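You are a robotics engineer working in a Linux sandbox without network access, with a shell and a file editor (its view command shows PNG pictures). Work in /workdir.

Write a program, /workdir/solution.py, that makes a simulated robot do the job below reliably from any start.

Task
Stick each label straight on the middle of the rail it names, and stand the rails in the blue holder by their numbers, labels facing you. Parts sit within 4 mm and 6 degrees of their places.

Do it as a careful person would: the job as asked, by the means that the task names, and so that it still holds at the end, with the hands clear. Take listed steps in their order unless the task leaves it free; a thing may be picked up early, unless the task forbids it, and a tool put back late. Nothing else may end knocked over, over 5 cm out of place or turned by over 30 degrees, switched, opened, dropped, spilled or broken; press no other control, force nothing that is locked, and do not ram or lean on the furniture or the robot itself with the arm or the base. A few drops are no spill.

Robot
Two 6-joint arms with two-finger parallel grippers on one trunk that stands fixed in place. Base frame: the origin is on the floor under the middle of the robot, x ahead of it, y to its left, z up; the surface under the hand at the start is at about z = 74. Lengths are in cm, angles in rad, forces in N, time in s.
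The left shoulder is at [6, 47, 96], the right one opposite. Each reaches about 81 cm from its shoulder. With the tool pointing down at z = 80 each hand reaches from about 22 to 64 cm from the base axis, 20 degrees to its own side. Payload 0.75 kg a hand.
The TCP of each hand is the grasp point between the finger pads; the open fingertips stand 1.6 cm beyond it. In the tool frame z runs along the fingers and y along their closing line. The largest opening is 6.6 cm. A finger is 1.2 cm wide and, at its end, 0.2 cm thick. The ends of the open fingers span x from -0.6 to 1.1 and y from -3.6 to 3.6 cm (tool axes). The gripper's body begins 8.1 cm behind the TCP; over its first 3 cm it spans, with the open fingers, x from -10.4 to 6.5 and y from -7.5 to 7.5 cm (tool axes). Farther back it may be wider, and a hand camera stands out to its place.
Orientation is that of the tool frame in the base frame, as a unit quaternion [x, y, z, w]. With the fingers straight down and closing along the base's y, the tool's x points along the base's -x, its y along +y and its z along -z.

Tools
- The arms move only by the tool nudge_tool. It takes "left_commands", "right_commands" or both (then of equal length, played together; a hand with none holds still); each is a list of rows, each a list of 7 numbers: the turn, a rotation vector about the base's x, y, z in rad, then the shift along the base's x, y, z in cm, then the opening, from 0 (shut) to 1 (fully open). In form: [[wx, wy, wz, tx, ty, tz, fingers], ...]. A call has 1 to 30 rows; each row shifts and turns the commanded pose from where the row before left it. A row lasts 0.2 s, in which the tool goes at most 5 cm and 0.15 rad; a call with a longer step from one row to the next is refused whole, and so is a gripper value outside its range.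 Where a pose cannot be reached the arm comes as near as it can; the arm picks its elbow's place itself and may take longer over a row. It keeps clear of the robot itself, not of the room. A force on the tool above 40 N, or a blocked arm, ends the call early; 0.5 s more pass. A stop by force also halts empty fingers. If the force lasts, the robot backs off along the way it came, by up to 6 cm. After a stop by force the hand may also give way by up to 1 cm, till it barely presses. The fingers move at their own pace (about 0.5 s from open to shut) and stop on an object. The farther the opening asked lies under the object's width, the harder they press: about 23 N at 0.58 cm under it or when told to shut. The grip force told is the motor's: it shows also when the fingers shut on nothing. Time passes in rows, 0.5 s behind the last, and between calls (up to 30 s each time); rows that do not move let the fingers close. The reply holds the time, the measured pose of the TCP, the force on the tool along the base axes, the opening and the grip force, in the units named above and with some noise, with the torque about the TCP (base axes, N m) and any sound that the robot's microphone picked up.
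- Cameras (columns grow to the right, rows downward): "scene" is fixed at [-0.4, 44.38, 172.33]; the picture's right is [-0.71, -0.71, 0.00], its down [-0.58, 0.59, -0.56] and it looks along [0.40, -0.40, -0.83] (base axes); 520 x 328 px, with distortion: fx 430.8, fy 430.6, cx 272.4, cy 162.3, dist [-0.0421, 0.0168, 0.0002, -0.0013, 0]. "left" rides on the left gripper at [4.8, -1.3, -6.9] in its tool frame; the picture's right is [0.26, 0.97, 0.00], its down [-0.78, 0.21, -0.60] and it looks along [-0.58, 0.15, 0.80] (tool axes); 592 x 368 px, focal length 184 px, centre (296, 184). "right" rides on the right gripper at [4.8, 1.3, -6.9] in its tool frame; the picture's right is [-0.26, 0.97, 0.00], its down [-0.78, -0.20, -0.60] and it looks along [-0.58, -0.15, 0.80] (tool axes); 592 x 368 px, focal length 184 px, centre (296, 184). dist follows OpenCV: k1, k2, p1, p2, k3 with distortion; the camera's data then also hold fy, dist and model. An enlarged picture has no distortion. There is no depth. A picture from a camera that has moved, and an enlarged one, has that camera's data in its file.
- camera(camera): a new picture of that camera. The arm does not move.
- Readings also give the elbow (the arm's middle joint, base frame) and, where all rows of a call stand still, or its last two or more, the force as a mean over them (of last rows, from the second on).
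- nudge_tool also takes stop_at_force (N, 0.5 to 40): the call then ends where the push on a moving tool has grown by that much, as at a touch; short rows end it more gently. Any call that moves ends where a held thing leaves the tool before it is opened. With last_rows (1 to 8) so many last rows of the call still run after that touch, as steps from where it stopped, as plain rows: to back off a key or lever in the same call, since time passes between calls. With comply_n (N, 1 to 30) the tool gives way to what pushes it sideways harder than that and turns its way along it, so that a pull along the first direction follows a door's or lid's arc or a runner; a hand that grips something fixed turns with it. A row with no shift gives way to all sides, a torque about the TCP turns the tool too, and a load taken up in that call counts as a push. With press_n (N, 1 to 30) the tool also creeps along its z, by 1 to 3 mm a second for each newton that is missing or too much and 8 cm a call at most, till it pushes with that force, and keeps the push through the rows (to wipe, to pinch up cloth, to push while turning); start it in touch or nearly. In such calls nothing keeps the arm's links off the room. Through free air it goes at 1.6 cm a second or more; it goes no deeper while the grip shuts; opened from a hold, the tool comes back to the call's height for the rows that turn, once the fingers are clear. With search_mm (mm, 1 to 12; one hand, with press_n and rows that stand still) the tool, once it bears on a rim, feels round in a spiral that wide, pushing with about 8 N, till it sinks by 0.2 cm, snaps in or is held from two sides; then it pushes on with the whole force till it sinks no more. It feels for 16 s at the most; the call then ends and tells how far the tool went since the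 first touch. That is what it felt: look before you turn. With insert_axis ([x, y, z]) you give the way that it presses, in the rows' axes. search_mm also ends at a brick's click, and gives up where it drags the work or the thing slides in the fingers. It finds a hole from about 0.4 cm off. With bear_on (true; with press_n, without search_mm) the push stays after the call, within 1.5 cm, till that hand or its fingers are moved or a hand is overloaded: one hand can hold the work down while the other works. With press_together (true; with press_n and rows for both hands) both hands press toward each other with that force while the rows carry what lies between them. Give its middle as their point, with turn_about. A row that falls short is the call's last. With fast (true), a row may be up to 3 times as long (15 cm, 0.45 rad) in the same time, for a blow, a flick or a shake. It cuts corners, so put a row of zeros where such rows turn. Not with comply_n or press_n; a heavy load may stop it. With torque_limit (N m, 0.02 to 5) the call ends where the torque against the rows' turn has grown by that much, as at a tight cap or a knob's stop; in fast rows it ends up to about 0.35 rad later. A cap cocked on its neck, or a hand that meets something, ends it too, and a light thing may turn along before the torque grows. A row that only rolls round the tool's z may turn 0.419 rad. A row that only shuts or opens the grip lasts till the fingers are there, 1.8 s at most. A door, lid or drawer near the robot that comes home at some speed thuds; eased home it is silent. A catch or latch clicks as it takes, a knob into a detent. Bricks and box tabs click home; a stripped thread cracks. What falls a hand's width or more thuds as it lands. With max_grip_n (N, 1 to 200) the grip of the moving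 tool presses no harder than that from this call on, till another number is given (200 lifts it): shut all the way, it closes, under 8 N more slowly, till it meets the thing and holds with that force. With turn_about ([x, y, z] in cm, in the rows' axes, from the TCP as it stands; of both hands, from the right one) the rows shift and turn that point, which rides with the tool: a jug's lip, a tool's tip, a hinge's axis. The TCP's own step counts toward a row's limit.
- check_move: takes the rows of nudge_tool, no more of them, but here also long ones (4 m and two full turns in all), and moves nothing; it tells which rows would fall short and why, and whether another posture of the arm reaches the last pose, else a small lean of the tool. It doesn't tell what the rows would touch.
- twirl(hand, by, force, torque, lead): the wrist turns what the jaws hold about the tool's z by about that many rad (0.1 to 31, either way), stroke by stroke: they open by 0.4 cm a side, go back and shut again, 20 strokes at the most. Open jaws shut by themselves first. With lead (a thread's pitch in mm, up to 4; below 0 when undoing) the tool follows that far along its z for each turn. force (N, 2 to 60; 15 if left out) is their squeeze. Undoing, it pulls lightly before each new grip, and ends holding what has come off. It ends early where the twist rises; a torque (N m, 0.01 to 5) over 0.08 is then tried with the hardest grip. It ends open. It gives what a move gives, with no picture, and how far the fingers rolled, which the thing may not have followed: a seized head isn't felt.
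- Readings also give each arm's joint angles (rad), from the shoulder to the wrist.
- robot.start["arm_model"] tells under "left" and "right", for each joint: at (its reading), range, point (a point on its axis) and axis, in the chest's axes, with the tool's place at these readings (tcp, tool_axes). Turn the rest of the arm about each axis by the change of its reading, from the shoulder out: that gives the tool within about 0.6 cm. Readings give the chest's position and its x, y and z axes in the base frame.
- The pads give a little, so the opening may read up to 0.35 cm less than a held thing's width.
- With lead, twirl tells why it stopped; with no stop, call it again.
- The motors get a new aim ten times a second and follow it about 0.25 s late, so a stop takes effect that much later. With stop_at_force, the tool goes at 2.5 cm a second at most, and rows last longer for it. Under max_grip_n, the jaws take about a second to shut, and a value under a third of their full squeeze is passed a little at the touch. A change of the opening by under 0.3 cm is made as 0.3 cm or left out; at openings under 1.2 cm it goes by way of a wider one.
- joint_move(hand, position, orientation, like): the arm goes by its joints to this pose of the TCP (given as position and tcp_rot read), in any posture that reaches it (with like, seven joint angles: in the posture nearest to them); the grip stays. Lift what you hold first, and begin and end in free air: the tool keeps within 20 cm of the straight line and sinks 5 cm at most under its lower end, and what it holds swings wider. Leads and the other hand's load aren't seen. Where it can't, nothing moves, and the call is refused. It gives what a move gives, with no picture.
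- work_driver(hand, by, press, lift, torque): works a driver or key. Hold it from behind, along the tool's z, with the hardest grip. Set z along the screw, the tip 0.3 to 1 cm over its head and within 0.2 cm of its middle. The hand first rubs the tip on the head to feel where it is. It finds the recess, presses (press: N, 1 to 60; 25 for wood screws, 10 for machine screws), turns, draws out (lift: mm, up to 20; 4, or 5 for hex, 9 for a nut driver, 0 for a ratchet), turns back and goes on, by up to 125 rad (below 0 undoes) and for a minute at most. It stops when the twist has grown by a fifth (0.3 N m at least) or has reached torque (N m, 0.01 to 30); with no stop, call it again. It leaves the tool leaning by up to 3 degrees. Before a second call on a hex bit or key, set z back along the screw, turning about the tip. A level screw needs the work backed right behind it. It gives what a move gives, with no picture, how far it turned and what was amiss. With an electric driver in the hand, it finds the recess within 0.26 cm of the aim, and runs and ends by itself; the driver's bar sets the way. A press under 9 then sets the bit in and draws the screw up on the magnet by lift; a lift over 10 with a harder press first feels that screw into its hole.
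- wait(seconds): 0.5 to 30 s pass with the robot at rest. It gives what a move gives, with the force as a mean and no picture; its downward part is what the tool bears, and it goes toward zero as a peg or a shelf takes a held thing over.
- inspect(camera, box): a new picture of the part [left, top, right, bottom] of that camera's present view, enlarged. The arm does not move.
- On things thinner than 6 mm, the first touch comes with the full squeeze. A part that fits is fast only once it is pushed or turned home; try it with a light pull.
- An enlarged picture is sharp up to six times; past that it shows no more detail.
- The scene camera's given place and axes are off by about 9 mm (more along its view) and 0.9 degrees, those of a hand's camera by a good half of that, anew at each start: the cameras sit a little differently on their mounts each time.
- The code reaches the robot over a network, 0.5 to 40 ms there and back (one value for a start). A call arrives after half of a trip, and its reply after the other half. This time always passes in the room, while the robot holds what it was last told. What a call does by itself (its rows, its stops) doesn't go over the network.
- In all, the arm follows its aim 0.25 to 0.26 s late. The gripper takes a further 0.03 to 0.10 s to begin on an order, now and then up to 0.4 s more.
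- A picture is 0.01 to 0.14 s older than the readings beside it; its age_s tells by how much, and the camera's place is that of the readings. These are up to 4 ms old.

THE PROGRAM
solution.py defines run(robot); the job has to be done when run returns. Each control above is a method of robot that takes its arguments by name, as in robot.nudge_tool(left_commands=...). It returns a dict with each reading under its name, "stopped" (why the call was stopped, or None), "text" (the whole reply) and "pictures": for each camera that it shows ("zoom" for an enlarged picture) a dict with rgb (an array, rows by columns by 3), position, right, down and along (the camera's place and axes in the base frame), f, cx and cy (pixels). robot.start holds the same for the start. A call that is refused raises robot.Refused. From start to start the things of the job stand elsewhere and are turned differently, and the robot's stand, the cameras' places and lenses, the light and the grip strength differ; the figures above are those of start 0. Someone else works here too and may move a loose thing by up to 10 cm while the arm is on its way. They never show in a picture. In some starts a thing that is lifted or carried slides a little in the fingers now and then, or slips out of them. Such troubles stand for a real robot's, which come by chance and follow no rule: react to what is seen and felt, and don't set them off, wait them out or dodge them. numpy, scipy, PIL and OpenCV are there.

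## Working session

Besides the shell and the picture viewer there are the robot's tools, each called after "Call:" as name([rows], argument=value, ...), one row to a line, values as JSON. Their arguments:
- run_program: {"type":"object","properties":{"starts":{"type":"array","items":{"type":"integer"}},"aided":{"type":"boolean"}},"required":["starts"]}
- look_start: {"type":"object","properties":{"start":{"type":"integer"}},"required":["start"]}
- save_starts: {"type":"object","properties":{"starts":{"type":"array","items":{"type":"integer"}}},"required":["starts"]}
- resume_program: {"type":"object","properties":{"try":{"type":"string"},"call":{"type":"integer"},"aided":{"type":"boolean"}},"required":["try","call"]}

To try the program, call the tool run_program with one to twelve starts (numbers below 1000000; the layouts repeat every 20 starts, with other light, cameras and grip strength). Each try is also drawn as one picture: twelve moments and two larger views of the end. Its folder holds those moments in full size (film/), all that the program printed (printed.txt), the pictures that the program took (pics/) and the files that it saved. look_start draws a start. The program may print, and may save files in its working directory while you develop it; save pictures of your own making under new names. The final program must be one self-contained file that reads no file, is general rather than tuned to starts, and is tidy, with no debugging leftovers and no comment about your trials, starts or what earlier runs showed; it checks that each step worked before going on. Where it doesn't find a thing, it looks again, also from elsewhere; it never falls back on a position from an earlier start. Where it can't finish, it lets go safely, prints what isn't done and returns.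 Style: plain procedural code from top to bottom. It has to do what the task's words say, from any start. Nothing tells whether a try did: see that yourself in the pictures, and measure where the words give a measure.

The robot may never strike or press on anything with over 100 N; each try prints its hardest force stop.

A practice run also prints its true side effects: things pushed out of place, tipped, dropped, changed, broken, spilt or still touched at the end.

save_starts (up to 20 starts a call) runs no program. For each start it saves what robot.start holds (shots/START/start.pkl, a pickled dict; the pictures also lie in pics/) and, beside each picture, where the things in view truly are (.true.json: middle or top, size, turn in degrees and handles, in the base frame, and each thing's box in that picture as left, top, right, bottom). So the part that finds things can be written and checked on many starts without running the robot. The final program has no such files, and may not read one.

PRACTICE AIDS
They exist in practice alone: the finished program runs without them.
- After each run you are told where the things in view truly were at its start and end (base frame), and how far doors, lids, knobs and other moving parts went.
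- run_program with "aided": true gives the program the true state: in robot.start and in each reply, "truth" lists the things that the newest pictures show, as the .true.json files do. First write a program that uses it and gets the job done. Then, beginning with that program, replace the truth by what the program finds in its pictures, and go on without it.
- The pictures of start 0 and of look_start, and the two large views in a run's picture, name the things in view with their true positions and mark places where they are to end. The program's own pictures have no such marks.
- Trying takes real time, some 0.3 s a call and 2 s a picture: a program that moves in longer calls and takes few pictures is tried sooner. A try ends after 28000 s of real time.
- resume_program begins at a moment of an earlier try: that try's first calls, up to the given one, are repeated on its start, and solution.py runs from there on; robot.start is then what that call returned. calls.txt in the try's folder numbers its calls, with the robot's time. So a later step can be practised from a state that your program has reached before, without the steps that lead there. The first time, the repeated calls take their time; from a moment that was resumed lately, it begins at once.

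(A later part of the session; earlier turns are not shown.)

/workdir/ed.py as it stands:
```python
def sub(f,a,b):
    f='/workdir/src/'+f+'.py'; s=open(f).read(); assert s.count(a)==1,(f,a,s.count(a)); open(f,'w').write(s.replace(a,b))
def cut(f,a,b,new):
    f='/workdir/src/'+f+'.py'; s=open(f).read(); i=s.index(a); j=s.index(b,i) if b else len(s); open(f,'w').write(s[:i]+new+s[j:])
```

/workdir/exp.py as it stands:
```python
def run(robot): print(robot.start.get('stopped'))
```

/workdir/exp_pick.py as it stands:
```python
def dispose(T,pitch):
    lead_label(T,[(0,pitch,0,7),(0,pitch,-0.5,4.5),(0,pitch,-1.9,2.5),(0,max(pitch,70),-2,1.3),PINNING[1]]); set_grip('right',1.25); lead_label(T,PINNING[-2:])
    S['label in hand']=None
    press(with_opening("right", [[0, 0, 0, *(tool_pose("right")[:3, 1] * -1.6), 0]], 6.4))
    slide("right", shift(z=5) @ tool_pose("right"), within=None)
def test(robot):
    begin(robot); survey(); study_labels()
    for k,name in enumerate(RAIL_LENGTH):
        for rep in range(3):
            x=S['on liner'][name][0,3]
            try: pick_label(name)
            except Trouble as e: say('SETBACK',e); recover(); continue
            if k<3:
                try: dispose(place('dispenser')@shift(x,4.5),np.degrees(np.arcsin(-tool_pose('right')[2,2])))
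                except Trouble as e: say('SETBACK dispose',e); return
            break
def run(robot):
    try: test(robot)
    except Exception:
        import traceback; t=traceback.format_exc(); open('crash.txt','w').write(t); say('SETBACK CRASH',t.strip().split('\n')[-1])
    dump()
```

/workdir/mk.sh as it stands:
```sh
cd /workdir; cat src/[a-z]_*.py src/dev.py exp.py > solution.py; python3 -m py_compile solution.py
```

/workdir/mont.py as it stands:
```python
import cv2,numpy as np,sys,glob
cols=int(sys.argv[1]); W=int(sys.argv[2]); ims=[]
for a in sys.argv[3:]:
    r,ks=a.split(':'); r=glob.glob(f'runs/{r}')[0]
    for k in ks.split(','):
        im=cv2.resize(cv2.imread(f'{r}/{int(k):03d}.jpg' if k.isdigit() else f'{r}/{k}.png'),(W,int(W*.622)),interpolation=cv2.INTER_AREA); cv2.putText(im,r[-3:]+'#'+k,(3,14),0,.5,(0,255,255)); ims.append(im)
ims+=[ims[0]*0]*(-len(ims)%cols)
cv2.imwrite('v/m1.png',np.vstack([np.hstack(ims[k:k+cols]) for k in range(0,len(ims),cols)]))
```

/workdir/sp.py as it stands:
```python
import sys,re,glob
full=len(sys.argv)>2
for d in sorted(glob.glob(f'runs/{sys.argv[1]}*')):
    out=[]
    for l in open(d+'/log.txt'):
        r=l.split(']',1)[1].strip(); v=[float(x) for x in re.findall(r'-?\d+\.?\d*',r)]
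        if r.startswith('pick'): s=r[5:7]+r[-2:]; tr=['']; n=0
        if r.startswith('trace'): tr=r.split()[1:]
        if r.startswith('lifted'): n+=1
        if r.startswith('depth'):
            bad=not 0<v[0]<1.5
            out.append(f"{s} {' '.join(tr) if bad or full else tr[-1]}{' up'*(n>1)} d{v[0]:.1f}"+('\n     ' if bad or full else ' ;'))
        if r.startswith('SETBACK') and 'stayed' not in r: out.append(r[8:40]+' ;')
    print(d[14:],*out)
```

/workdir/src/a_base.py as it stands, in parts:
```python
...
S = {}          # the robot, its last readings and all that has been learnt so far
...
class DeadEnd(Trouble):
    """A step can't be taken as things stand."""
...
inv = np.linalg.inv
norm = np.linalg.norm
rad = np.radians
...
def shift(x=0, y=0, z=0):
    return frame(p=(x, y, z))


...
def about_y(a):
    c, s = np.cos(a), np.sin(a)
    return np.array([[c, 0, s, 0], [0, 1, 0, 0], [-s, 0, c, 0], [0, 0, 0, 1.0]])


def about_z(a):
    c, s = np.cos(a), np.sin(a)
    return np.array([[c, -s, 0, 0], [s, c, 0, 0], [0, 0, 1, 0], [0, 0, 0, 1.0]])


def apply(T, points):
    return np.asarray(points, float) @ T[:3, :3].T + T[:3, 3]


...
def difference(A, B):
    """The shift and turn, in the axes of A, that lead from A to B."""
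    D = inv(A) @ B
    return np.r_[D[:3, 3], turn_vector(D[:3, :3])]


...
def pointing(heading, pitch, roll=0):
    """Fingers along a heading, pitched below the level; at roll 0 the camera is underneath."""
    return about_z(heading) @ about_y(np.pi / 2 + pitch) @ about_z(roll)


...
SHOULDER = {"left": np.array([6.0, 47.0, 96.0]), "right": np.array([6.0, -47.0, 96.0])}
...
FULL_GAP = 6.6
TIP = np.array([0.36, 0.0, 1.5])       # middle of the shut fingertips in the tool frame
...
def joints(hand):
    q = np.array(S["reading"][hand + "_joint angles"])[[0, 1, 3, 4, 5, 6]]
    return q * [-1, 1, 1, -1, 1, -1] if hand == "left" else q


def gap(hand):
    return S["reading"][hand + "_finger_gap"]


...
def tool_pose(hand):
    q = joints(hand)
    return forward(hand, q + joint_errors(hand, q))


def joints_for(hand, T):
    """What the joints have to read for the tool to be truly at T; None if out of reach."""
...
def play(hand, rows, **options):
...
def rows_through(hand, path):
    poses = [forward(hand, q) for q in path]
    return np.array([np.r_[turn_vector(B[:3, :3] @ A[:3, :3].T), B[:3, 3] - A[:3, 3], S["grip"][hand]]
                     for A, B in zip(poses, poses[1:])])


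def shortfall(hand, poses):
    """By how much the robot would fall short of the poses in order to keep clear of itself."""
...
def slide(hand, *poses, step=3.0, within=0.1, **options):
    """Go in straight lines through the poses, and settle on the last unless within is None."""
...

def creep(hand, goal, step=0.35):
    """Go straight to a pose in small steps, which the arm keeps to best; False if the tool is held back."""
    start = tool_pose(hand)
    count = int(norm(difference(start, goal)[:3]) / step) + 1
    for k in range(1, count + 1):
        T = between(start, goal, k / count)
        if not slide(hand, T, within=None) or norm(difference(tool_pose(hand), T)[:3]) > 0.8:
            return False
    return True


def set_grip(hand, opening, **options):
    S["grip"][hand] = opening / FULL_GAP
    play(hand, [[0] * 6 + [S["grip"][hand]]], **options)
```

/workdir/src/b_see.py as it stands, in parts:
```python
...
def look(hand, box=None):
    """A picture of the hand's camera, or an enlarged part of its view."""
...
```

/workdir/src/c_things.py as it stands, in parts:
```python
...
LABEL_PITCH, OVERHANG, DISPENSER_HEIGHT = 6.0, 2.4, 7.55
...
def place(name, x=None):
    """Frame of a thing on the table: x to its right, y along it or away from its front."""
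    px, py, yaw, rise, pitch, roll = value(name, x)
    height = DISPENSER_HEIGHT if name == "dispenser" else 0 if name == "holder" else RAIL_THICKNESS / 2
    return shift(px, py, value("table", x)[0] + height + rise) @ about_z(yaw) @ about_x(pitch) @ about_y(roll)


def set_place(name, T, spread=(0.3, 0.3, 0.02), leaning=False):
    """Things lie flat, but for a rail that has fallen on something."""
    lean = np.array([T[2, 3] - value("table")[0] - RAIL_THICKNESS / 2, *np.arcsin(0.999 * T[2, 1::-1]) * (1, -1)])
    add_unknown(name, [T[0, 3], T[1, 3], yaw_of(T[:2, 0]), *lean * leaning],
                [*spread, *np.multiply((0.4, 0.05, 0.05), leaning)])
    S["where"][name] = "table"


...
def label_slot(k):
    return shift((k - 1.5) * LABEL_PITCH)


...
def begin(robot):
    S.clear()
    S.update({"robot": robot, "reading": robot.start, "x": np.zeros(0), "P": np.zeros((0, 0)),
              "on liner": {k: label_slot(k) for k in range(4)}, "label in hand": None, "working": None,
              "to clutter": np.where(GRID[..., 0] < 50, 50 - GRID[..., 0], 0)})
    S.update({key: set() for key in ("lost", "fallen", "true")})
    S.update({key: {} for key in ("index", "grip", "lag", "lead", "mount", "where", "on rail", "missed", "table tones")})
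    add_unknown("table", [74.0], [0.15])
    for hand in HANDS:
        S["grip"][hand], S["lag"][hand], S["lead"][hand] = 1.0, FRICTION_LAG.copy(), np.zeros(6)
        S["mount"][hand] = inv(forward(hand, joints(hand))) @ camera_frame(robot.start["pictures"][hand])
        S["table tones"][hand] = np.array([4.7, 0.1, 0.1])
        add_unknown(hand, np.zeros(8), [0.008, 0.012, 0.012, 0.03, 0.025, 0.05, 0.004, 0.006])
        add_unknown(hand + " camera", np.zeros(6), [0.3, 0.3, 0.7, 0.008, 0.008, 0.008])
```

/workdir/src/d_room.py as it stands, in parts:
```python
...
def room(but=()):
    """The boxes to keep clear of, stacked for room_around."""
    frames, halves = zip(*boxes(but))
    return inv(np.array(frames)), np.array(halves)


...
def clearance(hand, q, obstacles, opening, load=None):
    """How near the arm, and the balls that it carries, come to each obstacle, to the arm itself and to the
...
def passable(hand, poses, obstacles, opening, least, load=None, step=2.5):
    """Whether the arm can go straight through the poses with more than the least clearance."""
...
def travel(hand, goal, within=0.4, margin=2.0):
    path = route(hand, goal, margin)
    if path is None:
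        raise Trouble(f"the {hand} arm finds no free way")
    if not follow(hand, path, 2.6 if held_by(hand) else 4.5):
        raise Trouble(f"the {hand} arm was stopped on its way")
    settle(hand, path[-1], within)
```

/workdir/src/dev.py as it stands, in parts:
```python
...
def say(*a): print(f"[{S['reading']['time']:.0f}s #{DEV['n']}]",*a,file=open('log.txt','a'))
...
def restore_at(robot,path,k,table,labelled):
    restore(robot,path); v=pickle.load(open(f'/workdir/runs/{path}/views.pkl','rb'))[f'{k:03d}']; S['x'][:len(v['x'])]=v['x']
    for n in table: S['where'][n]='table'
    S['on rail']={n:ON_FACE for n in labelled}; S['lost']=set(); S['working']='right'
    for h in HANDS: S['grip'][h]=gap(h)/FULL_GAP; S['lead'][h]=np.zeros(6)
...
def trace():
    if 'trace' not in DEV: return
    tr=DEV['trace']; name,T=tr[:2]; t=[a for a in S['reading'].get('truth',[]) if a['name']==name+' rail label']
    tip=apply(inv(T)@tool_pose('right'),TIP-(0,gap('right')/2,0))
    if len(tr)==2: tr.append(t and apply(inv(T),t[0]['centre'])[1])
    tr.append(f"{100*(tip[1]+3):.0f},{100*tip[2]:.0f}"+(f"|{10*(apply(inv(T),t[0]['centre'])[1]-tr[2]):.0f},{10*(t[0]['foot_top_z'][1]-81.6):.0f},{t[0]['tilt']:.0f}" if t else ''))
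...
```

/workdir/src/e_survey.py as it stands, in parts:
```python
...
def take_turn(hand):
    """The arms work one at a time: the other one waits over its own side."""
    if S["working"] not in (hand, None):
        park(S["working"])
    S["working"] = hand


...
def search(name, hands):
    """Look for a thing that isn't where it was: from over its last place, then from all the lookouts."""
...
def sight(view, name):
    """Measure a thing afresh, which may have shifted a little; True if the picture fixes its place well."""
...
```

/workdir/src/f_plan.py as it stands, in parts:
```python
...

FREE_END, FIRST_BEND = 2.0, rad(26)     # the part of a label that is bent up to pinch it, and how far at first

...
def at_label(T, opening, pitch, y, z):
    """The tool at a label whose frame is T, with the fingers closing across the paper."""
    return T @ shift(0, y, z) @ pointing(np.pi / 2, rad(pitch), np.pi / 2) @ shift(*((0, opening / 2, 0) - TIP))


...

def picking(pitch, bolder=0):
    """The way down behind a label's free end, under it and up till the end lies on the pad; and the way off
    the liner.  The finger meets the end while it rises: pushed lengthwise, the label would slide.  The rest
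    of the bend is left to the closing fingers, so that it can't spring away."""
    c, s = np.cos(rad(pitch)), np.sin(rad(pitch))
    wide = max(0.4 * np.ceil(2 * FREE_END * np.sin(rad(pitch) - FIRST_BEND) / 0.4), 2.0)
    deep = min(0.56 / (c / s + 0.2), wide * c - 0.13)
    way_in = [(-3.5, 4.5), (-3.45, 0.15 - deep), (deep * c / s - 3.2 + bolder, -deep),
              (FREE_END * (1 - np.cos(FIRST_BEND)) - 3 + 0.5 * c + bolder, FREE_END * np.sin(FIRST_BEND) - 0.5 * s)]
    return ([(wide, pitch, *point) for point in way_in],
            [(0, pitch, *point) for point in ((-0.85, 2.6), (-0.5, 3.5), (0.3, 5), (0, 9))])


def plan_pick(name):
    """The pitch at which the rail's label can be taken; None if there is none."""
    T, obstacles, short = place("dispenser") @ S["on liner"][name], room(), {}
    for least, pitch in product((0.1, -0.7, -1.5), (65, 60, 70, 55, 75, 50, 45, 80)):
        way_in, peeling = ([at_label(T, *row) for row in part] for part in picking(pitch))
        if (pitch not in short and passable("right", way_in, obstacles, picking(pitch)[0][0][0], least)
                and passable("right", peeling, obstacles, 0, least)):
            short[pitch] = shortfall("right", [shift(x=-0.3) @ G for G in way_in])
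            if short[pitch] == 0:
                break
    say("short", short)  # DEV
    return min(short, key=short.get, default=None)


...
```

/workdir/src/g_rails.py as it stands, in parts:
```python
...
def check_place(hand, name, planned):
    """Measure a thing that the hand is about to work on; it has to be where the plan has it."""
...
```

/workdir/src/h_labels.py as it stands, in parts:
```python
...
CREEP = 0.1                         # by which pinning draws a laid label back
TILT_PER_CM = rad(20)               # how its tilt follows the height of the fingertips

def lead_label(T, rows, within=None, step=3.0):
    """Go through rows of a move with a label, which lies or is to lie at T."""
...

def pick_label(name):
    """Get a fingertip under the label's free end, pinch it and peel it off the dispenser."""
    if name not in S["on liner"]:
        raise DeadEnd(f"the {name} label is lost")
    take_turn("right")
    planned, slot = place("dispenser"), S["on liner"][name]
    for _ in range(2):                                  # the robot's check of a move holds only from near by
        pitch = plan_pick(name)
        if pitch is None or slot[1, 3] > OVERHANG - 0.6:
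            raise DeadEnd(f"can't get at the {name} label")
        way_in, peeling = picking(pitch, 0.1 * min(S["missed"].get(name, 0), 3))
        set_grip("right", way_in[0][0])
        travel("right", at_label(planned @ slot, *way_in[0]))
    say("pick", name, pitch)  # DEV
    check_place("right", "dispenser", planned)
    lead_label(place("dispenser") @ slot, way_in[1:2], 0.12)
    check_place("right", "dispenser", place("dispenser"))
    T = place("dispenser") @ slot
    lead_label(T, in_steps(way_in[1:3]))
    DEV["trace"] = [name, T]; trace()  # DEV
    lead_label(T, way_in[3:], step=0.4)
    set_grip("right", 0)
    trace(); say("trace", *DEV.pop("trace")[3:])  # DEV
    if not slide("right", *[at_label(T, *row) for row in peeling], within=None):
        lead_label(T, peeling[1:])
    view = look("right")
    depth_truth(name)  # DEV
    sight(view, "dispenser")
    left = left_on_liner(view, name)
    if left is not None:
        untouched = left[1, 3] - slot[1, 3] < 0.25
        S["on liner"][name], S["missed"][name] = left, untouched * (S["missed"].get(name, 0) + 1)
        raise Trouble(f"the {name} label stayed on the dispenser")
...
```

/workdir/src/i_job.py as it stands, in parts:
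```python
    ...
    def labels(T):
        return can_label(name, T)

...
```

```bash
cd /workdir && cat > e2.py <<'EOF'
from ed import *
sub('f_plan','''    """The pitch at which the rail's label can be taken; None if there is none."""''','''    """The best pitch for taking the rail's label, and by how much the arm falls short there."""''')
sub('f_plan','''    return min(short, key=short.get, default=None)''','''    return min(short.items(), key=lambda item: item[1], default=(None, np.inf))''')
cut('h_labels','def pick_label','''    say("pick", name''','''def push_dispenser(slot):
    """Move a dispenser that stands too near the arm's foot back a little, pushing between two labels."""
    planned, way = place("dispenser"), min(2.0, MOST_PUSHED - S["pushed"])
    G = shift(slot[0, 3] - np.sign(slot[0, 3]) * LABEL_PITCH / 2, -2.0) @ pointing(np.pi / 2, np.pi / 2) @ shift(*-TIP)
    set_grip("right", 0)
    travel("right", planned @ shift(z=3) @ G, 0.15)
    check_place("right", "dispenser", planned)
    T = place("dispenser")
    if creep("right", T @ shift(z=-0.9) @ G):
        creep("right", T @ shift(0, 0.7 + way, -0.9) @ G)
    say("pushing", apply(inv(T) @ tool_pose("right"), TIP).round(2), S["reading"]["right_ft_force"]); look("right")  # DEV
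    creep("right", shift(z=3) @ tool_pose("right") @ shift(x=1), 0.7)
    if not sight(look("right"), "dispenser"):
        search("dispenser", ["right"])
    S["pushed"] += max(norm(difference(T, place("dispenser"))[:2]), 0.5)
    say("pushed", difference(T, place("dispenser")).round(2))  # DEV


def go_to_label(name):
    """Bring the open fingers over the rail's label; returns the moves that take it."""
    arrived = False
    while True:
        (pitch, short), slot = plan_pick(name), S["on liner"][name]
        T = place("dispenser") @ slot
        cramped = (short > 0.3 or pitch > 75) and norm(T[:2, 3] - SHOULDER["right"][:2]) < 28
        if cramped and (arrived or pitch is None) and S["pushed"] < MOST_PUSHED - 0.5:
            push_dispenser(slot)
            arrived = False
            continue
        if pitch is None or (arrived and short > 0.8):
            raise DeadEnd(f"can't get at the {name} label")
        way_in, peeling = picking(pitch, 0.1 * min(S["missed"].get(name, 0), 3))
        set_grip("right", way_in[0][0])
        travel("right", at_label(T, *way_in[0]))
        if arrived:
            return way_in, peeling
        arrived = True                                  # the robot's check of a move holds only from near by


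def pick_label(name):
    """Get a fingertip under the label's free end, pinch it and peel it off the dispenser."""
    slot = S["on liner"].get(name)
    if slot is None or slot[1, 3] > OVERHANG - 0.6:
        raise DeadEnd(f"the {name} label doesn't stand out from the dispenser")
    take_turn("right")
    way_in, peeling = go_to_label(name)
''')
sub('h_labels','''    say("pick", name, pitch)  # DEV
    check_place("right", "dispenser", planned)
''','''    say("pick", name, way_in[0][1])  # DEV
    check_place("right", "dispenser", place("dispenser"))
''')
sub('h_labels','''    set_grip("right", 0)
    trace(); say''','''    t0 = S["reading"]["time"]  # DEV
    set_grip("right", 0, max_grip_n=6)                  # so the fingers close slowly
    trace(); say("pinch", round(S["reading"]["time"] - t0, 2), gap("right"))  # DEV
    set_grip("right", 0, max_grip_n=200)
    trace(); say''')
sub('h_labels','''TILT_PER_CM = ''','''MOST_PUSHED = 4.0                   # the dispenser is never moved farther than this
TILT_PER_CM = ''')
sub('c_things','"working": None,','"working": None, "pushed": 0,')
EOF
python3 e2.py; cp exp_pick.py exp.py; bash mk.sh
```

```text
(no output)
```

Call:
run_program(starts=[161,171], aided=true)

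```text
start 161: the program ran to its end; ended at 772 s after 586 calls; force stops 5, the hardest at 51 N; side effects: none; picture: runs/082_start161/film.png
truly, at the start (base frame, cm): walnut rail middle [38.5, -2.7, 74.9], turned -75.0 degrees; walnut rail label middle [25.1, -53.8, 81.6], turned -116.0 degrees; white rail middle [42.3, 23.5, 74.9], turned 79.0 degrees; white rail label middle [30.3, -43.0, 81.6], turned -116.0 degrees; oak rail middle [32.8, 8.7, 74.9], turned -95.0 degrees; oak rail label middle [22.5, -59.2, 81.6], turned -116.0 degrees; grey rail middle [26.2, -26.7, 74.9], turned -3.0 degrees; grey rail label middle [27.7, -48.4, 81.6], turned -116.0 degrees
truly, at the end (base frame, cm): walnut rail middle [38.5, -2.7, 74.9], turned -75.0 degrees; walnut rail label middle [25.7, -54.3, 81.5], turned -114.0 degrees; white rail middle [42.3, 23.5, 74.9], turned 79.0 degrees; white rail label middle [34.0, -45.0, 81.5], turned -113.0 degrees; oak rail middle [32.8, 8.7, 74.9], turned -95.0 degrees; oak rail label middle [23.5, -60.2, 81.5], turned -105.0 degrees; grey rail middle [26.2, -26.7, 74.9], turned -3.0 degrees; grey rail label middle [32.9, -50.8, 81.5], turned -114.0 degrees; part label dispenser middle [30.7, -53.3, 77.7], turned -114.0 degrees

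start 171: the program ran to its end; ended at 477 s after 470 calls; force stops 7, the hardest at 49 N; side effects: lb label walnut is still touched; picture: runs/082_start171/film.png
truly, at the start (base frame, cm): walnut rail middle [32.2, -9.0, 74.9], turned -81.0 degrees; walnut rail label middle [31.0, -59.3, 81.6], turned -56.0 degrees; white rail middle [43.7, 18.5, 74.9], turned -44.0 degrees; white rail label middle [24.3, -49.3, 81.6], turned -56.0 degrees; oak rail middle [34.2, 1.4, 74.9], turned -100.0 degrees; oak rail label middle [34.3, -64.3, 81.6], turned -56.0 degrees; grey rail middle [27.2, -31.7, 74.9], turned -27.0 degrees; grey rail label middle [27.7, -54.3, 81.6], turned -56.0 degrees; labelling leaflet middle [69.2, -27.3, 87.3], turned -87.0 degrees; part label dispenser middle [32.8, -54.5, 77.7], turned -56.0 degrees
truly, at the end (base frame, cm): walnut rail middle [32.2, -9.0, 74.9], turned -81.0 degrees; walnut rail label middle [31.8, -58.0, 88.5], turned -59.0 degrees; white rail middle [43.7, 18.5, 74.9], turned -44.0 degrees; white rail label middle [25.0, -42.2, 76.5], turned 31.0 degrees; oak rail middle [34.2, 1.4, 74.9], turned -100.0 degrees; oak rail label middle [39.2, -61.0, 81.5], turned -59.0 degrees; grey rail middle [27.2, -31.7, 74.9], turned -27.0 degrees; grey rail label middle [32.5, -50.7, 81.5], turned -59.0 degrees; part label dispenser middle [33.2, -53.9, 77.7], turned -59.0 degrees
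```

```bash
cd /workdir && grep -h -E "STOP|push|short|pinch|SETB" runs/082*/log.txt | cut -c1-150; python3 sp.py 082 f
```

```text
[109s #23] short {75: 0}
[113s #23] short {75: 0.5, 80: 0}
[132s #24] STOP row 1 (right hand): 41 N (the re [ 25.5 -50.8  82.2] 0.06 follow<slide<creep<push_dispenser<go_to_label<pick_label
[132s #24] pushing [ 0.05 -1.35 -1.08] [-0.8, -1.7, 5.7]
[136s #26] pushed [-0.03  0.04  0.01  0.    0.   -0.  ]
[136s #26] short {75: 0}
[142s #26] short {75: 0.4, 80: 0}
[163s #27] STOP row 1 (right hand): 51 N (the re [ 25.5 -50.8  82.2] 0.06 follow<slide<creep<push_dispenser<go_to_label<pick_label
[163s #27] pushing [ 0.11 -1.36 -1.04] [-3.0, -1.1, 9.9]
[166s #29] pushed [-0.02 -0.   -0.    0.    0.   -0.  ]
[166s #29] short {75: 0}
[172s #29] short {75: 0}
[181s #31] pinch 2.3 0.06
[197s #32] short {75: 2.6, 80: 1.4}
[202s #32] short {75: 3.5, 80: 2.0}
[221s #33] STOP row 1 (right hand): 46 N (the re [ 23.3 -56.6  82.3] 0.0 follow<slide<creep<push_dispenser<go_to_label<pick_label
[221s #33] pushing [ 6.21 -0.87 -1.  ] [-0.6, -0.7, 4.1]
[224s #35] pushed [0.17 0.29 0.01 0.   0.   0.03]
[224s #35] short {75: 1.8, 80: 0}
[230s #35] short {75: 2.6, 80: 0.9}
[249s #36] STOP row 1 (right hand): 51 N (the re [ 23.2 -56.7  82.2] 0.09 follow<slide<creep<push_dispenser<go_to_label<pick_label
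[249s #36] pushing [ 6.23 -1.42 -1.11] [-11.5, 3.0, 15.4]
[252s #38] pushed [ 0.01 -0.02  0.01  0.    0.    0.  ]
[252s #38] short {75: 1.7, 80: 0}
[257s #38] short {75: 2.7, 80: 1.1}
[276s #39] pushing [ 6.07 -1.4  -1.13] [-20.1, 9.2, 23.0]
[279s #41] pushed [ 0.01  0.03  0.01  0.    0.   -0.  ]
[279s #41] short {75: 1.7, 80: 0}
[285s #41] short {75: 2.7, 80: 1.1}
[304s #42] STOP row 1 (right hand): 46 N (the re [ 23.3 -56.7  82.3] 0.01 follow<slide<creep<push_dispenser<go_to_label<pick_label
[304s #42] pushing [ 6.13 -1.36 -0.99] [1.2, -0.6, 3.1]
[307s #44] pushed [-0.01 -0.05  0.    0.    0.   -0.  ]
[307s #44] short {75: 1.7, 80: 0}
[312s #44] short {75: 2.6, 80: 0.9}
[339s #46] pushing [ 6.01 -1.47 -1.07] [-21.5, 8.4, 22.6]
[347s #49] pushed [ 0.06  0.1  -0.    0.    0.    0.01]
[347s #49] short {75: 1.7, 80: 0}
[356s #49] short {75: 2.3, 80: 0.5}
[475s #74] SETBACK can't find the dispenser
[481s #74] short {75: 2.0, 80: 0}
[486s #74] short {75: 2.3, 80: 0.6}
[649s #107] SETBACK can't find the dispenser
[656s #107] short {75: 2.0, 80: 0.3}
[660s #107] short {75: 2.2, 80: 0.5}
[716s #116] pinch 2.7 0.0
[718s #117] SETBACK the oak label stayed on the dispenser
[721s #117] short {75: 0}
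[728s #117] short {75: 0}
[736s #119] pinch 2.5 0.03
[752s #120] short {75: 2.6, 80: 0.9}
[757s #120] short {75: 3.6, 80: 2.0}
[757s #120] SETBACK can't get at the walnut label
[760s #120] short {75: 2.7, 80: 1.1}
[763s #120] short {75: 3.5, 80: 2.0}
[763s #120] SETBACK can't get at the walnut label
[766s #120] short {75: 2.8, 80: 1.1}
[769s #120] short {75: 3.4, 80: 1.7}
[769s #120] SETBACK can't get at the walnut label
[105s #23] short {65: 0}
[108s #23] short {65: 0}
[117s #25] pinch 2.2 0.03
[134s #26] short {65: 0}
[139s #26] short {65: 0}
[148s #28] pinch 2.3 0.03
[164s #29] short {75: 2.4, 80: 0.9}
[170s #29] short {75: 2.3, 80: 0}
[189s #30] STOP row 1 (right hand): 46 N (the re [ 24.8 -52.2  82.3] 0.0 follow<slide<creep<push_dispenser<go_to_label<pick_label
[189s #30] pushing [-6.01 -1.37 -1.02] [-1.3, -0.6, -0.2]
[197s #33] pushed [ 0.12  0.31  0.03  0.    0.   -0.  ]
[197s #33] short {70: 0.6, 75: 0}
[203s #33] short {70: 3.0, 75: 1.2, 80: 0}
[220s #34] STOP row 1 (right hand): 44 N (the re [ 24.9 -52.   82.3] 0.0 follow<slide<creep<push_dispenser<go_to_label<pick_label
[220s #34] pushing [-6.1  -1.3  -1.01] [-2.8, 0.3, 1.1]
[228s #37] pushed [ 0.06  0.3   0.02  0.    0.   -0.01]
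[228s #37] short {75: 0}
[234s #37] short {75: 1.5, 80: 0}
[253s #38] STOP row 1 (right hand): 43 N (the re [ 25.3 -52.1  82.4] 0.0 follow<slide<creep<push_dispenser<go_to_label<pick_label
[253s #38] pushing [-5.7  -1.23 -0.97] [1.8, -2.5, 0.3]
[260s #41] pushed [ 0.04  0.3   0.01  0.    0.   -0.01]
[260s #41] short {75: 0.3, 80: 0}
[267s #41] short {75: 1.8, 80: 0}
[284s #42] STOP row 1 (right hand): 46 N (the re [ 25.2 -51.9  82.3] 0.0 follow<slide<creep<push_dispenser<go_to_label<pick_label
[284s #42] pushing [-5.91 -1.35 -1.  ] [-1.0, -0.7, 0.1]
[292s #45] pushed [ 0.03  0.25  0.01  0.    0.   -0.01]
[292s #45] short {75: 0.5, 80: 0}
[298s #45] short {75: 1.8, 80: 0}
[317s #46] STOP row 1 (right hand): 44 N (the re [ 25.3 -51.7  82.3] 0.03 follow<slide<creep<push_dispenser<go_to_label<pick_label
[317s #46] pushing [-5.88 -1.39 -1.04] [0.6, -0.9, 0.9]
[325s #49] pushed [ 0.04  0.25  0.01  0.    0.   -0.01]
[325s #49] short {75: 0.7, 80: 0}
[331s #49] short {75: 1.8, 80: 0}
[350s #50] STOP row 1 (right hand): 49 N (the re [ 25.2 -51.4  82.3] 0.0 follow<slide<creep<push_dispenser<go_to_label<pick_label
[350s #50] pushing [-6.13 -1.4  -0.99] [-1.8, 0.6, 2.1]
[357s #53] pushed [ 0.07  0.19  0.    0.    0.   -0.  ]
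[357s #53] short {75: 0.7, 80: 0}
[364s #53] short {75: 1.9, 80: 0}
[381s #54] STOP row 1 (right hand): 40 N (the re [ 25.4 -51.3  82.3] 0.0 follow<slide<creep<push_dispenser<go_to_label<pick_label
[381s #54] pushing [-6.08 -1.21 -1.02] [-0.5, 0.9, 1.2]
[389s #57] pushed [ 0.06  0.34  0.01  0.    0.   -0.01]
[389s #57] short {75: 1.0, 80: 0}
[396s #57] short {75: 1.6, 80: 0}
[406s #59] pinch 2.5 0.0
[408s #60] SETBACK the white label stayed on the dispenser
[411s #60] short {75: 3.3, 80: 1.5}
[415s #60] short {75: 1.9, 80: 0.5}
[424s #62] pinch 2.5 0.0
[426s #63] SETBACK the white label stayed on the dispenser
[430s #63] short {70: 3.0, 75: 0.7, 80: 0}
[433s #63] short {70: 2.4, 75: 0.7, 80: 0}
[443s #65] pinch 2.8 0.03
[458s #66] short {65: 0}
[465s #66] short {65: 0}
[474s #68] pinch 2.1 0.03
161 gr75 0,-71|0,0,0 30,25|0,8,26 185,77|9,19,2 185,77|9,19,2 d1.1
      can't find the dispenser ; can't find the dispenser ; oa80 -34,-59|0,0,0 61,53|0,0,0 238,98|0,0,0 238,98|0,0,0 d-6.1
      wh75 -8,-76|0,0,0 29,39|1,8,0 190,94|9,20,1 190,94|9,20,1 d0.8
      can't get at the walnut label ; can't get at the walnut label ; can't get at the walnut label ;
171 gr65 20,-89|0,0,0 47,35|1,10,0 174,110|6,22,10 174,110|6,22,10 d1.1
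      oa65 19,-91|0,0,0 28,24|1,7,0 161,100|6,18,1 161,100|6,18,1 d0.7
      wh80 -23,-56|0,-1,0 32,55|0,-1,0 221,98|0,-1,0 221,98|0,-1,0 d-6.2
      wh80 -18,-55|0,-1,0 33,39|1,10,0 221,84|15,0,0 220,84|15,0,0 d-6.3
      wh80 -29,-67|0,0,0 36,44|1,12,10 215,81|9,28,25 215,81|9,28,25 d1.7
      wa65 17,-89|0,0,0 45,43|1,10,0 180,119|8,22,11 180,119|8,22,11 d0.8
     
```

```bash
cd /workdir && cat > exp.py <<'EOF'
def run(robot):
    restore_at(robot,'078_start161',27,[],[])
    def at(T,opening,pitch,y,z,skew,flip):
        return T @ shift(0, y, z) @ pointing(np.pi / 2, rad(pitch), np.pi / 2) @ shift(y=opening/2) @ about_y(rad(skew)) @ about_z(np.pi*flip) @ shift(*-TIP)
    obstacles=room()
    for flip in (0,1):
      for name in ('oak','walnut'):
        T=place('dispenser')@S['on liner'][name]
        for skew in (-45,-30,-15,0,15,30,45):
            out=[]
            try: travel('right',shift(3,0,3)@at(T,3.2,80,-3.5,4.5,skew,flip),1.5)
            except Trouble as e: say(flip,name,skew,e); continue
            for pitch in (80,75,70):
                P=[at(T,*row,skew,flip) for row in picking(pitch)[0]]
                q=joints_for('right',P[1])
                out.append((shortfall('right',P), q is not None and (round(clearance('right',q,obstacles,3.2).min(),1),q[[1,2,4]].round(2).tolist())))
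            say(flip,name,skew,*out)
            if skew==0 and flip==0 and name=='oak':
                P=[at(T,*row,skew,flip) for row in picking(75)[0]]; path=[joints_for('right',G) for G in P]
                say(robot.check_move(right_commands=rows_through('right',[joints('right'),*path]).tolist())['text'][:700])
EOF
bash mk.sh
```

```text
(no output)
```

Call:
resume_program(try="078_start161", call=97)

```text
start 161: the program ran to its end; ended at 225 s after 103 calls; force stops 0; side effects: none; picture: runs/083_start161/film.png
truly, at the start (base frame, cm): walnut rail middle [38.5, -2.7, 74.9], turned -75.0 degrees; walnut rail label middle [25.1, -53.8, 81.6], turned -116.0 degrees; white rail middle [42.3, 23.5, 74.9], turned 79.0 degrees; white rail label middle [30.3, -43.0, 81.6], turned -116.0 degrees; oak rail middle [32.8, 8.7, 74.9], turned -95.0 degrees; oak rail label middle [22.5, -59.2, 81.6], turned -116.0 degrees; grey rail middle [26.2, -26.7, 74.9], turned -3.0 degrees; grey rail label middle [27.7, -48.4, 81.6], turned -116.0 degrees
truly, at the end (base frame, cm): walnut rail middle [38.5, -2.7, 74.9], turned -75.0 degrees; walnut rail label middle [25.1, -53.8, 81.5], turned -116.0 degrees; white rail middle [42.3, 23.5, 74.9], turned 79.0 degrees; white rail label middle [30.3, -43.0, 81.5], turned -116.0 degrees; oak rail middle [32.8, 8.7, 74.9], turned -95.0 degrees; oak rail label middle [22.5, -59.2, 81.5], turned -116.0 degrees; grey rail middle [26.2, -26.7, 74.9], turned -3.0 degrees; grey rail label middle [32.1, -50.3, 81.5], turned -117.0 degrees; part label dispenser middle [30.1, -52.9, 77.7], turned -116.0 degrees
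```

```bash
cd /workdir && cut -d']' -f2- runs/083*/log.txt | sed 's/np.float64//g; s/[(),]//g'
```

```text
 0 oak -45 3.0 -0.1 [0.11 2.7 0.98] inf False inf -0.2 [0.12 2.78 0.96]
 0 oak -30 3.2 0.0 [-0.13 2.77 0.76] 4.7 0.0 [-0.15 2.83 0.73] inf False
 0 oak -15 2.4 0.1 [-0.28 2.8 0.54] 4.0 -0.2 [-0.33 2.87 0.46] 5.2 -0.7 [-0.38 2.94 0.4]
 0 oak 0 1.2 0.1 [-0.3 2.78 0.5] 2.9 -0.2 [-0.35 2.85 0.4] 4.3 -0.5 [-0.4 2.92 0.32]
 right hand would fall short: row 2 3 4 row 2: the arm would meet the robot's body; short by 2.8 cm and 0.0 rad; no clear posture reaches the last pose from here; it does with the tool turned by [0.122 0.227 0.0] rad about the base axes
 0 oak 15 0.3 -0.1 [-0.18 2.71 0.68] 0.9 -0.4 [-0.21 2.77 0.64] 2.6 -0.7 [-0.22 2.83 0.61]
 0 oak 30 1.1 -0.5 [0.02 2.61 0.9] 1.5 -0.8 [0.01 2.66 0.88] 1.9 -1.1 [0.01 2.7 0.87]
 0 oak 45 1.7 -0.4 [0.23 2.49 1.11] 2.0 -0.7 [0.23 2.53 1.09] 2.4 -1.1 [0.24 2.56 1.08]
 0 walnut -45 inf False inf False inf 0.1 [0.18 2.63 1.06]
 0 walnut -30 0 0.0 [-0.04 2.67 0.87] 1.3 0.1 [-0.05 2.72 0.85] inf False
 0 walnut -15 1.1 0.1 [-0.23 2.75 0.65] 2.7 0.2 [-0.26 2.81 0.6] 4.1 0.2 [-0.29 2.87 0.57]
 0 walnut 0 2.0 0.2 [-0.32 2.79 0.49] 3.6 0.3 [-0.38 2.87 0.39] 4.9 0.3 [-0.43 2.94 0.3]
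 0 walnut 15 2.5 0.1 [-0.26 2.79 0.58] 4.0 0.2 [-0.3 2.86 0.52] 5.3 0.2 [-0.34 2.92 0.47]
 0 walnut 30 2.0 0.0 [-0.07 2.74 0.8] 3.7 0.1 [-0.09 2.79 0.77] 5.2 -0.3 [-0.1 2.84 0.76]
 0 walnut 45 1.8 -0.4 [0.16 2.65 1.0] 3.6 -1.0 [0.16 2.69 0.99] 5.0 -1.4 [0.17 2.72 0.98]
 1 oak -45 the right arm is held back
 1 oak -30 3.2 0.0 [-0.1 2.76 0.76] 4.7 -0.2 [-0.12 2.82 0.73] 0.6 -0.7 [-0.13 2.88 0.72]
 1 oak -15 2.7 0.1 [-0.27 2.8 0.55] 4.2 -0.1 [-0.32 2.87 0.47] 5.4 -0.5 [-0.36 2.94 0.41]
 1 oak 0 1.7 0.1 [-0.31 2.78 0.5] 3.3 -0.3 [-0.36 2.85 0.4] 4.7 -0.6 [-0.41 2.92 0.31]
 1 oak 15 0 -0.1 [-0.2 2.72 0.68] 1.8 -0.4 [-0.23 2.78 0.63] 3.3 -0.7 [-0.25 2.84 0.61]
 1 oak 30 0.6 -0.4 [-0.01 2.62 0.9] 1.2 -0.8 [-0.02 2.67 0.88] inf False
 1 oak 45 1.2 -1.0 [0.21 2.51 1.11] inf False inf -1.3 [0.21 2.58 1.09]
 1 walnut -45 0 -0.0 [0.21 2.54 1.08] 0 0.0 [0.21 2.58 1.06] 0 0.1 [0.21 2.61 1.05]
 1 walnut -30 0 0.0 [-0.01 2.65 0.87] 0.8 0.1 [-0.02 2.7 0.85] 2.9 0.2 [-0.03 2.75 0.83]
 1 walnut -15 0.5 0.1 [-0.21 2.74 0.65] 2.2 0.2 [-0.24 2.8 0.6] 3.8 0.2 [-0.26 2.86 0.58]
 1 walnut 0 1.7 0.2 [-0.31 2.79 0.49] 3.3 0.3 [-0.37 2.86 0.4] 4.7 0.3 [-0.42 2.93 0.3]
 1 walnut 15 2.3 0.1 [-0.27 2.79 0.58] 3.8 0.2 [-0.32 2.86 0.51] 5.2 0.2 [-0.36 2.93 0.46]
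 1 walnut 30 2.2 0.0 [-0.1 2.74 0.8] 3.8 -0.0 [-0.12 2.8 0.77] inf False
 1 walnut 45 1.8 -0.5 [0.13 2.66 1.01] inf False inf -1.5 [0.13 2.74 0.99]
```

```bash
cd /workdir && cat > e2.py <<'EOF'
from ed import *
sub('a_base','''def set_grip(hand, opening, **options):
    S["grip"][hand] = opening / FULL_GAP
    play(hand, [[0] * 6 + [S["grip"][hand]]], **options)''','''def set_grip(hand, opening, force=200):
    S["grip"][hand] = opening / FULL_GAP
    play(hand, [[0] * 6 + [S["grip"][hand]]], max_grip_n=force)''')
cut('f_plan','def picking','def plan_pick','''def picking(pitch, bolder=0):
    """The way down behind a label's free end, under it and up till the end leans on the pad; and the pinch and
    the way off the liner.  The finger meets the end while it rises: pushed lengthwise, the label would slide."""
    c, s = np.cos(rad(pitch)), np.sin(rad(pitch))
    wide = max(0.4 * np.ceil(2 * FREE_END * np.sin(rad(pitch - 26)) / 0.4), 2.0)
    deep = min(0.56 / (c / s + 0.2), wide * c - 0.13)

    def under_end(bend, hold):
        return FREE_END * (1 - np.cos(rad(bend))) - 3 + hold * c + bolder, FREE_END * np.sin(rad(bend)) - hold * s

    way_in = [(-3.5, 4.5), (-3.45, 0.15 - deep), (max(deep * c / s - 3.2, -2.92) + bolder, -deep),
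              under_end(20, 0.55), under_end(max(pitch - 40, 26), 0.6)]
    way_out = [under_end(pitch, 1.0), (-0.85, 2.6), (-0.5, 3.5), (0.3, 5), (0, 9)]
    return [(wide, pitch, *point) for point in way_in], [(0, pitch, *point) for point in way_out]


''')
cut('f_plan','FREE_END, FIRST_BEND','\n','FREE_END = 2.0                  # the part of a label that is bent up to pinch it')
cut('h_labels','def push_dispenser','def pick_label','''def push_dispenser(slot):
    """Move a dispenser that stands too near the arm's foot back a little, pushing low on its front where
    a label is gone; False if that can't be done."""
    planned, way = place("dispenser"), min(2.0, MOST_PUSHED - S["pushed"])
    free = [x for x in (label_slot(k)[0, 3] for k in range(4))
            if all(abs(T[0, 3] - x) > 2 for T in S["on liner"].values())]
    if not free or way < 0.5:
        return False
    x = min(free, key=lambda x: abs(x - slot[0, 3]))
    side = np.sign(slot[0, 3] - x)
    G = shift(x + 2.5 * side, -1.8) @ pointing(rad(90 - 55 * side), rad(52)) @ shift(*-TIP)
    if not passable("right", [planned @ shift(z=z) @ G for z in (3, -2.8)], room(["dispenser"]), 0, 0):
        return False
    S["pushed"] += 0.5
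    set_grip("right", 0)
    travel("right", planned @ shift(z=3) @ G, 0.15)
    check_place("right", "dispenser", planned)
    T = place("dispenser")
    if creep("right", T @ shift(z=-2.8) @ G):
        creep("right", T @ shift(0, 0.9 + way, -2.8) @ G, slack=1.6)
    say("pushing", apply(inv(T) @ tool_pose("right"), TIP).round(2), S["reading"]["right_ft_force"]); look("right")  # DEV
    creep("right", T @ shift(z=3) @ G, 0.7)
    if not sight(look("right"), "dispenser"):
        search("dispenser", ["right"])
    S["pushed"] += max(norm(difference(T, place("dispenser"))[:2]) - 0.5, 0)
    say("pushed", difference(T, place("dispenser")).round(2))  # DEV
    return True


def go_to_label(name):
    """Bring the open fingers over the rail's label; returns the moves that take it."""
    arrived = False
    while True:
        (pitch, short), slot = plan_pick(name), S["on liner"][name]
        T = place("dispenser") @ slot
        cramped = (short > 0.3 or pitch > 75) and norm(T[:2, 3] - SHOULDER["right"][:2]) < 28
        if cramped and (arrived or pitch is None) and push_dispenser(slot):
            arrived = False
            continue
        if pitch is None or (arrived and short > 0.8):
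            raise DeadEnd(f"can't get at the {name} label")
        way_in, peeling = picking(pitch, 0.1 * min(S["missed"].get(name, 0), 3))
        set_grip("right", way_in[0][0], GENTLE_GRIP)
        travel("right", at_label(T, *way_in[0]))
        if arrived:
            return way_in, peeling
        arrived = True                                  # the robot's check of a move holds only from near by


''')
cut('h_labels','    t0 = S["reading"]["time"]','    trace(); say("trace"','''    S["grip"]["right"] = 0
    slide("right", at_label(T, *peeling[0]), step=0.12, within=None)
    say("pinch", gap("right"))  # DEV
    set_grip("right", 0, GENTLE_GRIP)
    set_grip("right", 0)
''')
sub('h_labels','''for row in peeling], within=None):
        lead_label(T, peeling[1:])''','''for row in peeling[1:]], within=None):
        lead_label(T, peeling[2:])''')
sub('h_labels','''MOST_PUSHED = 4.0 ''','''GENTLE_GRIP = 6                     # N; with it the fingers close slowly
MOST_PUSHED = 4.0 ''')
sub('a_base','def creep(hand, goal, step=0.35):','def creep(hand, goal, step=0.35, slack=0.8):')
sub('a_base','T)[:3]) > 0.8:','T)[:3]) > slack:')
EOF
python3 e2.py; cp exp_pick.py exp.py; bash mk.sh; grep dispenser runs/082_start161/notes.txt | awk '$1>=49 && $1<=54' | tr '\n' ';'; python3 mont.py 3 480 082*161:49,50,51,52 082*171:31,32
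```

```text
049 dispenser NO 305 0.72;049 dispenser NO 160 0.38;049 dispenser NO 133 0.32;050 dispenser NO 122 0.62;051 dispenser NO 249 0.61;051 dispenser NO 118 0.29;051 dispenser NO 123 0.30;052 dispenser NO 192 0.59;052 dispenser NO 110 0.41;052 dispenser NO 115 0.29;
```

View /workdir/v/m1.png

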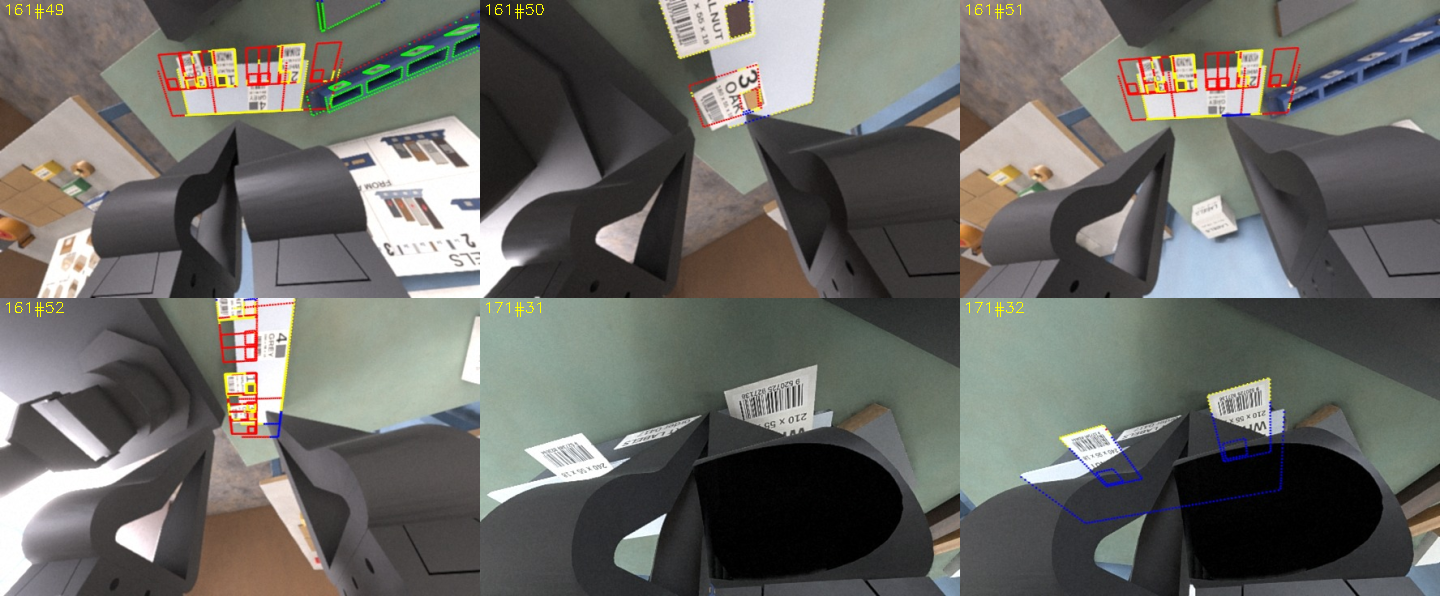

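```bash
cd /workdir && cat > e2.py <<'EOF'
from ed import *
sub('h_labels','''    set_grip("right", 0)
    travel("right", planned @ shift(z=3) @ G, 0.15)
    check_place("right", "dispenser", planned)
''','''    set_grip("right", FULL_GAP)
    travel("right", planned @ shift(z=3) @ G, 0.15)
    check_place("right", "dispenser", planned)
    set_grip("right", 0)
''')
sub('h_labels','''    creep("right", T @ shift(z=3) @ G, 0.7)
''','''    creep("right", T @ shift(z=3) @ G, 0.7)
    set_grip("right", FULL_GAP)
    set_place("dispenser", T @ shift(y=0.7 * way), (0.7, 0.7, 0.08))
''')
EOF
python3 e2.py; bash mk.sh
```

```text
(no output)
```

Call:
run_program(starts=[161,171], aided=true)

```text
start 161: the program ran to its end; ended at 589 s after 445 calls; force stops 0; side effects: none; picture: runs/084_start161/film.png
truly, at the start (base frame, cm): walnut rail middle [38.5, -2.7, 74.9], turned -75.0 degrees; walnut rail label middle [25.1, -53.8, 81.6], turned -116.0 degrees; white rail middle [42.3, 23.5, 74.9], turned 79.0 degrees; white rail label middle [30.3, -43.0, 81.6], turned -116.0 degrees; oak rail middle [32.8, 8.7, 74.9], turned -95.0 degrees; oak rail label middle [22.5, -59.2, 81.6], turned -116.0 degrees; grey rail middle [26.2, -26.7, 74.9], turned -3.0 degrees; grey rail label middle [27.7, -48.4, 81.6], turned -116.0 degrees
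truly, at the end (base frame, cm): walnut rail middle [38.5, -2.7, 74.9], turned -75.0 degrees; walnut rail label middle [25.1, -53.8, 81.5], turned -116.0 degrees; white rail middle [42.3, 23.5, 74.9], turned 79.0 degrees; white rail label middle [33.9, -44.7, 81.5], turned -115.0 degrees; oak rail middle [32.8, 8.7, 74.9], turned -95.0 degrees; oak rail label middle [22.5, -59.2, 81.5], turned -116.0 degrees; grey rail middle [26.2, -26.7, 74.9], turned -3.0 degrees; grey rail label middle [34.3, -51.8, 81.6], turned -115.0 degrees; part label dispenser middle [30.1, -52.9, 77.7], turned -116.0 degrees

start 171: the program ran to its end; ended at 340 s after 303 calls; force stops 0; side effects: lb label walnut is still touched; picture: runs/084_start171/film.png
truly, at the start (base frame, cm): walnut rail middle [32.2, -9.0, 74.9], turned -81.0 degrees; walnut rail label middle [31.0, -59.3, 81.6], turned -56.0 degrees; white rail middle [43.7, 18.5, 74.9], turned -44.0 degrees; white rail label middle [24.3, -49.3, 81.6], turned -56.0 degrees; oak rail middle [34.2, 1.4, 74.9], turned -100.0 degrees; oak rail label middle [34.3, -64.3, 81.6], turned -56.0 degrees; grey rail middle [27.2, -31.7, 74.9], turned -27.0 degrees; grey rail label middle [27.7, -54.3, 81.6], turned -56.0 degrees; labelling leaflet middle [69.2, -27.3, 87.3], turned -87.0 degrees; part label dispenser middle [32.8, -54.5, 77.7], turned -56.0 degrees
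truly, at the end (base frame, cm): walnut rail middle [32.2, -9.0, 74.9], turned -81.0 degrees; walnut rail label middle [35.1, -55.7, 88.6], turned -67.0 degrees; white rail middle [43.7, 18.5, 74.9], turned -44.0 degrees; white rail label middle [34.0, -43.3, 81.5], turned -68.0 degrees; oak rail middle [34.2, 1.4, 74.9], turned -100.0 degrees; oak rail label middle [41.4, -60.3, 81.5], turned -65.0 degrees; grey rail middle [27.2, -31.7, 74.9], turned -27.0 degrees; grey rail label middle [36.4, -49.3, 81.5], turned -67.0 degrees; part label dispenser middle [36.1, -52.2, 77.7], turned -67.0 degrees
```

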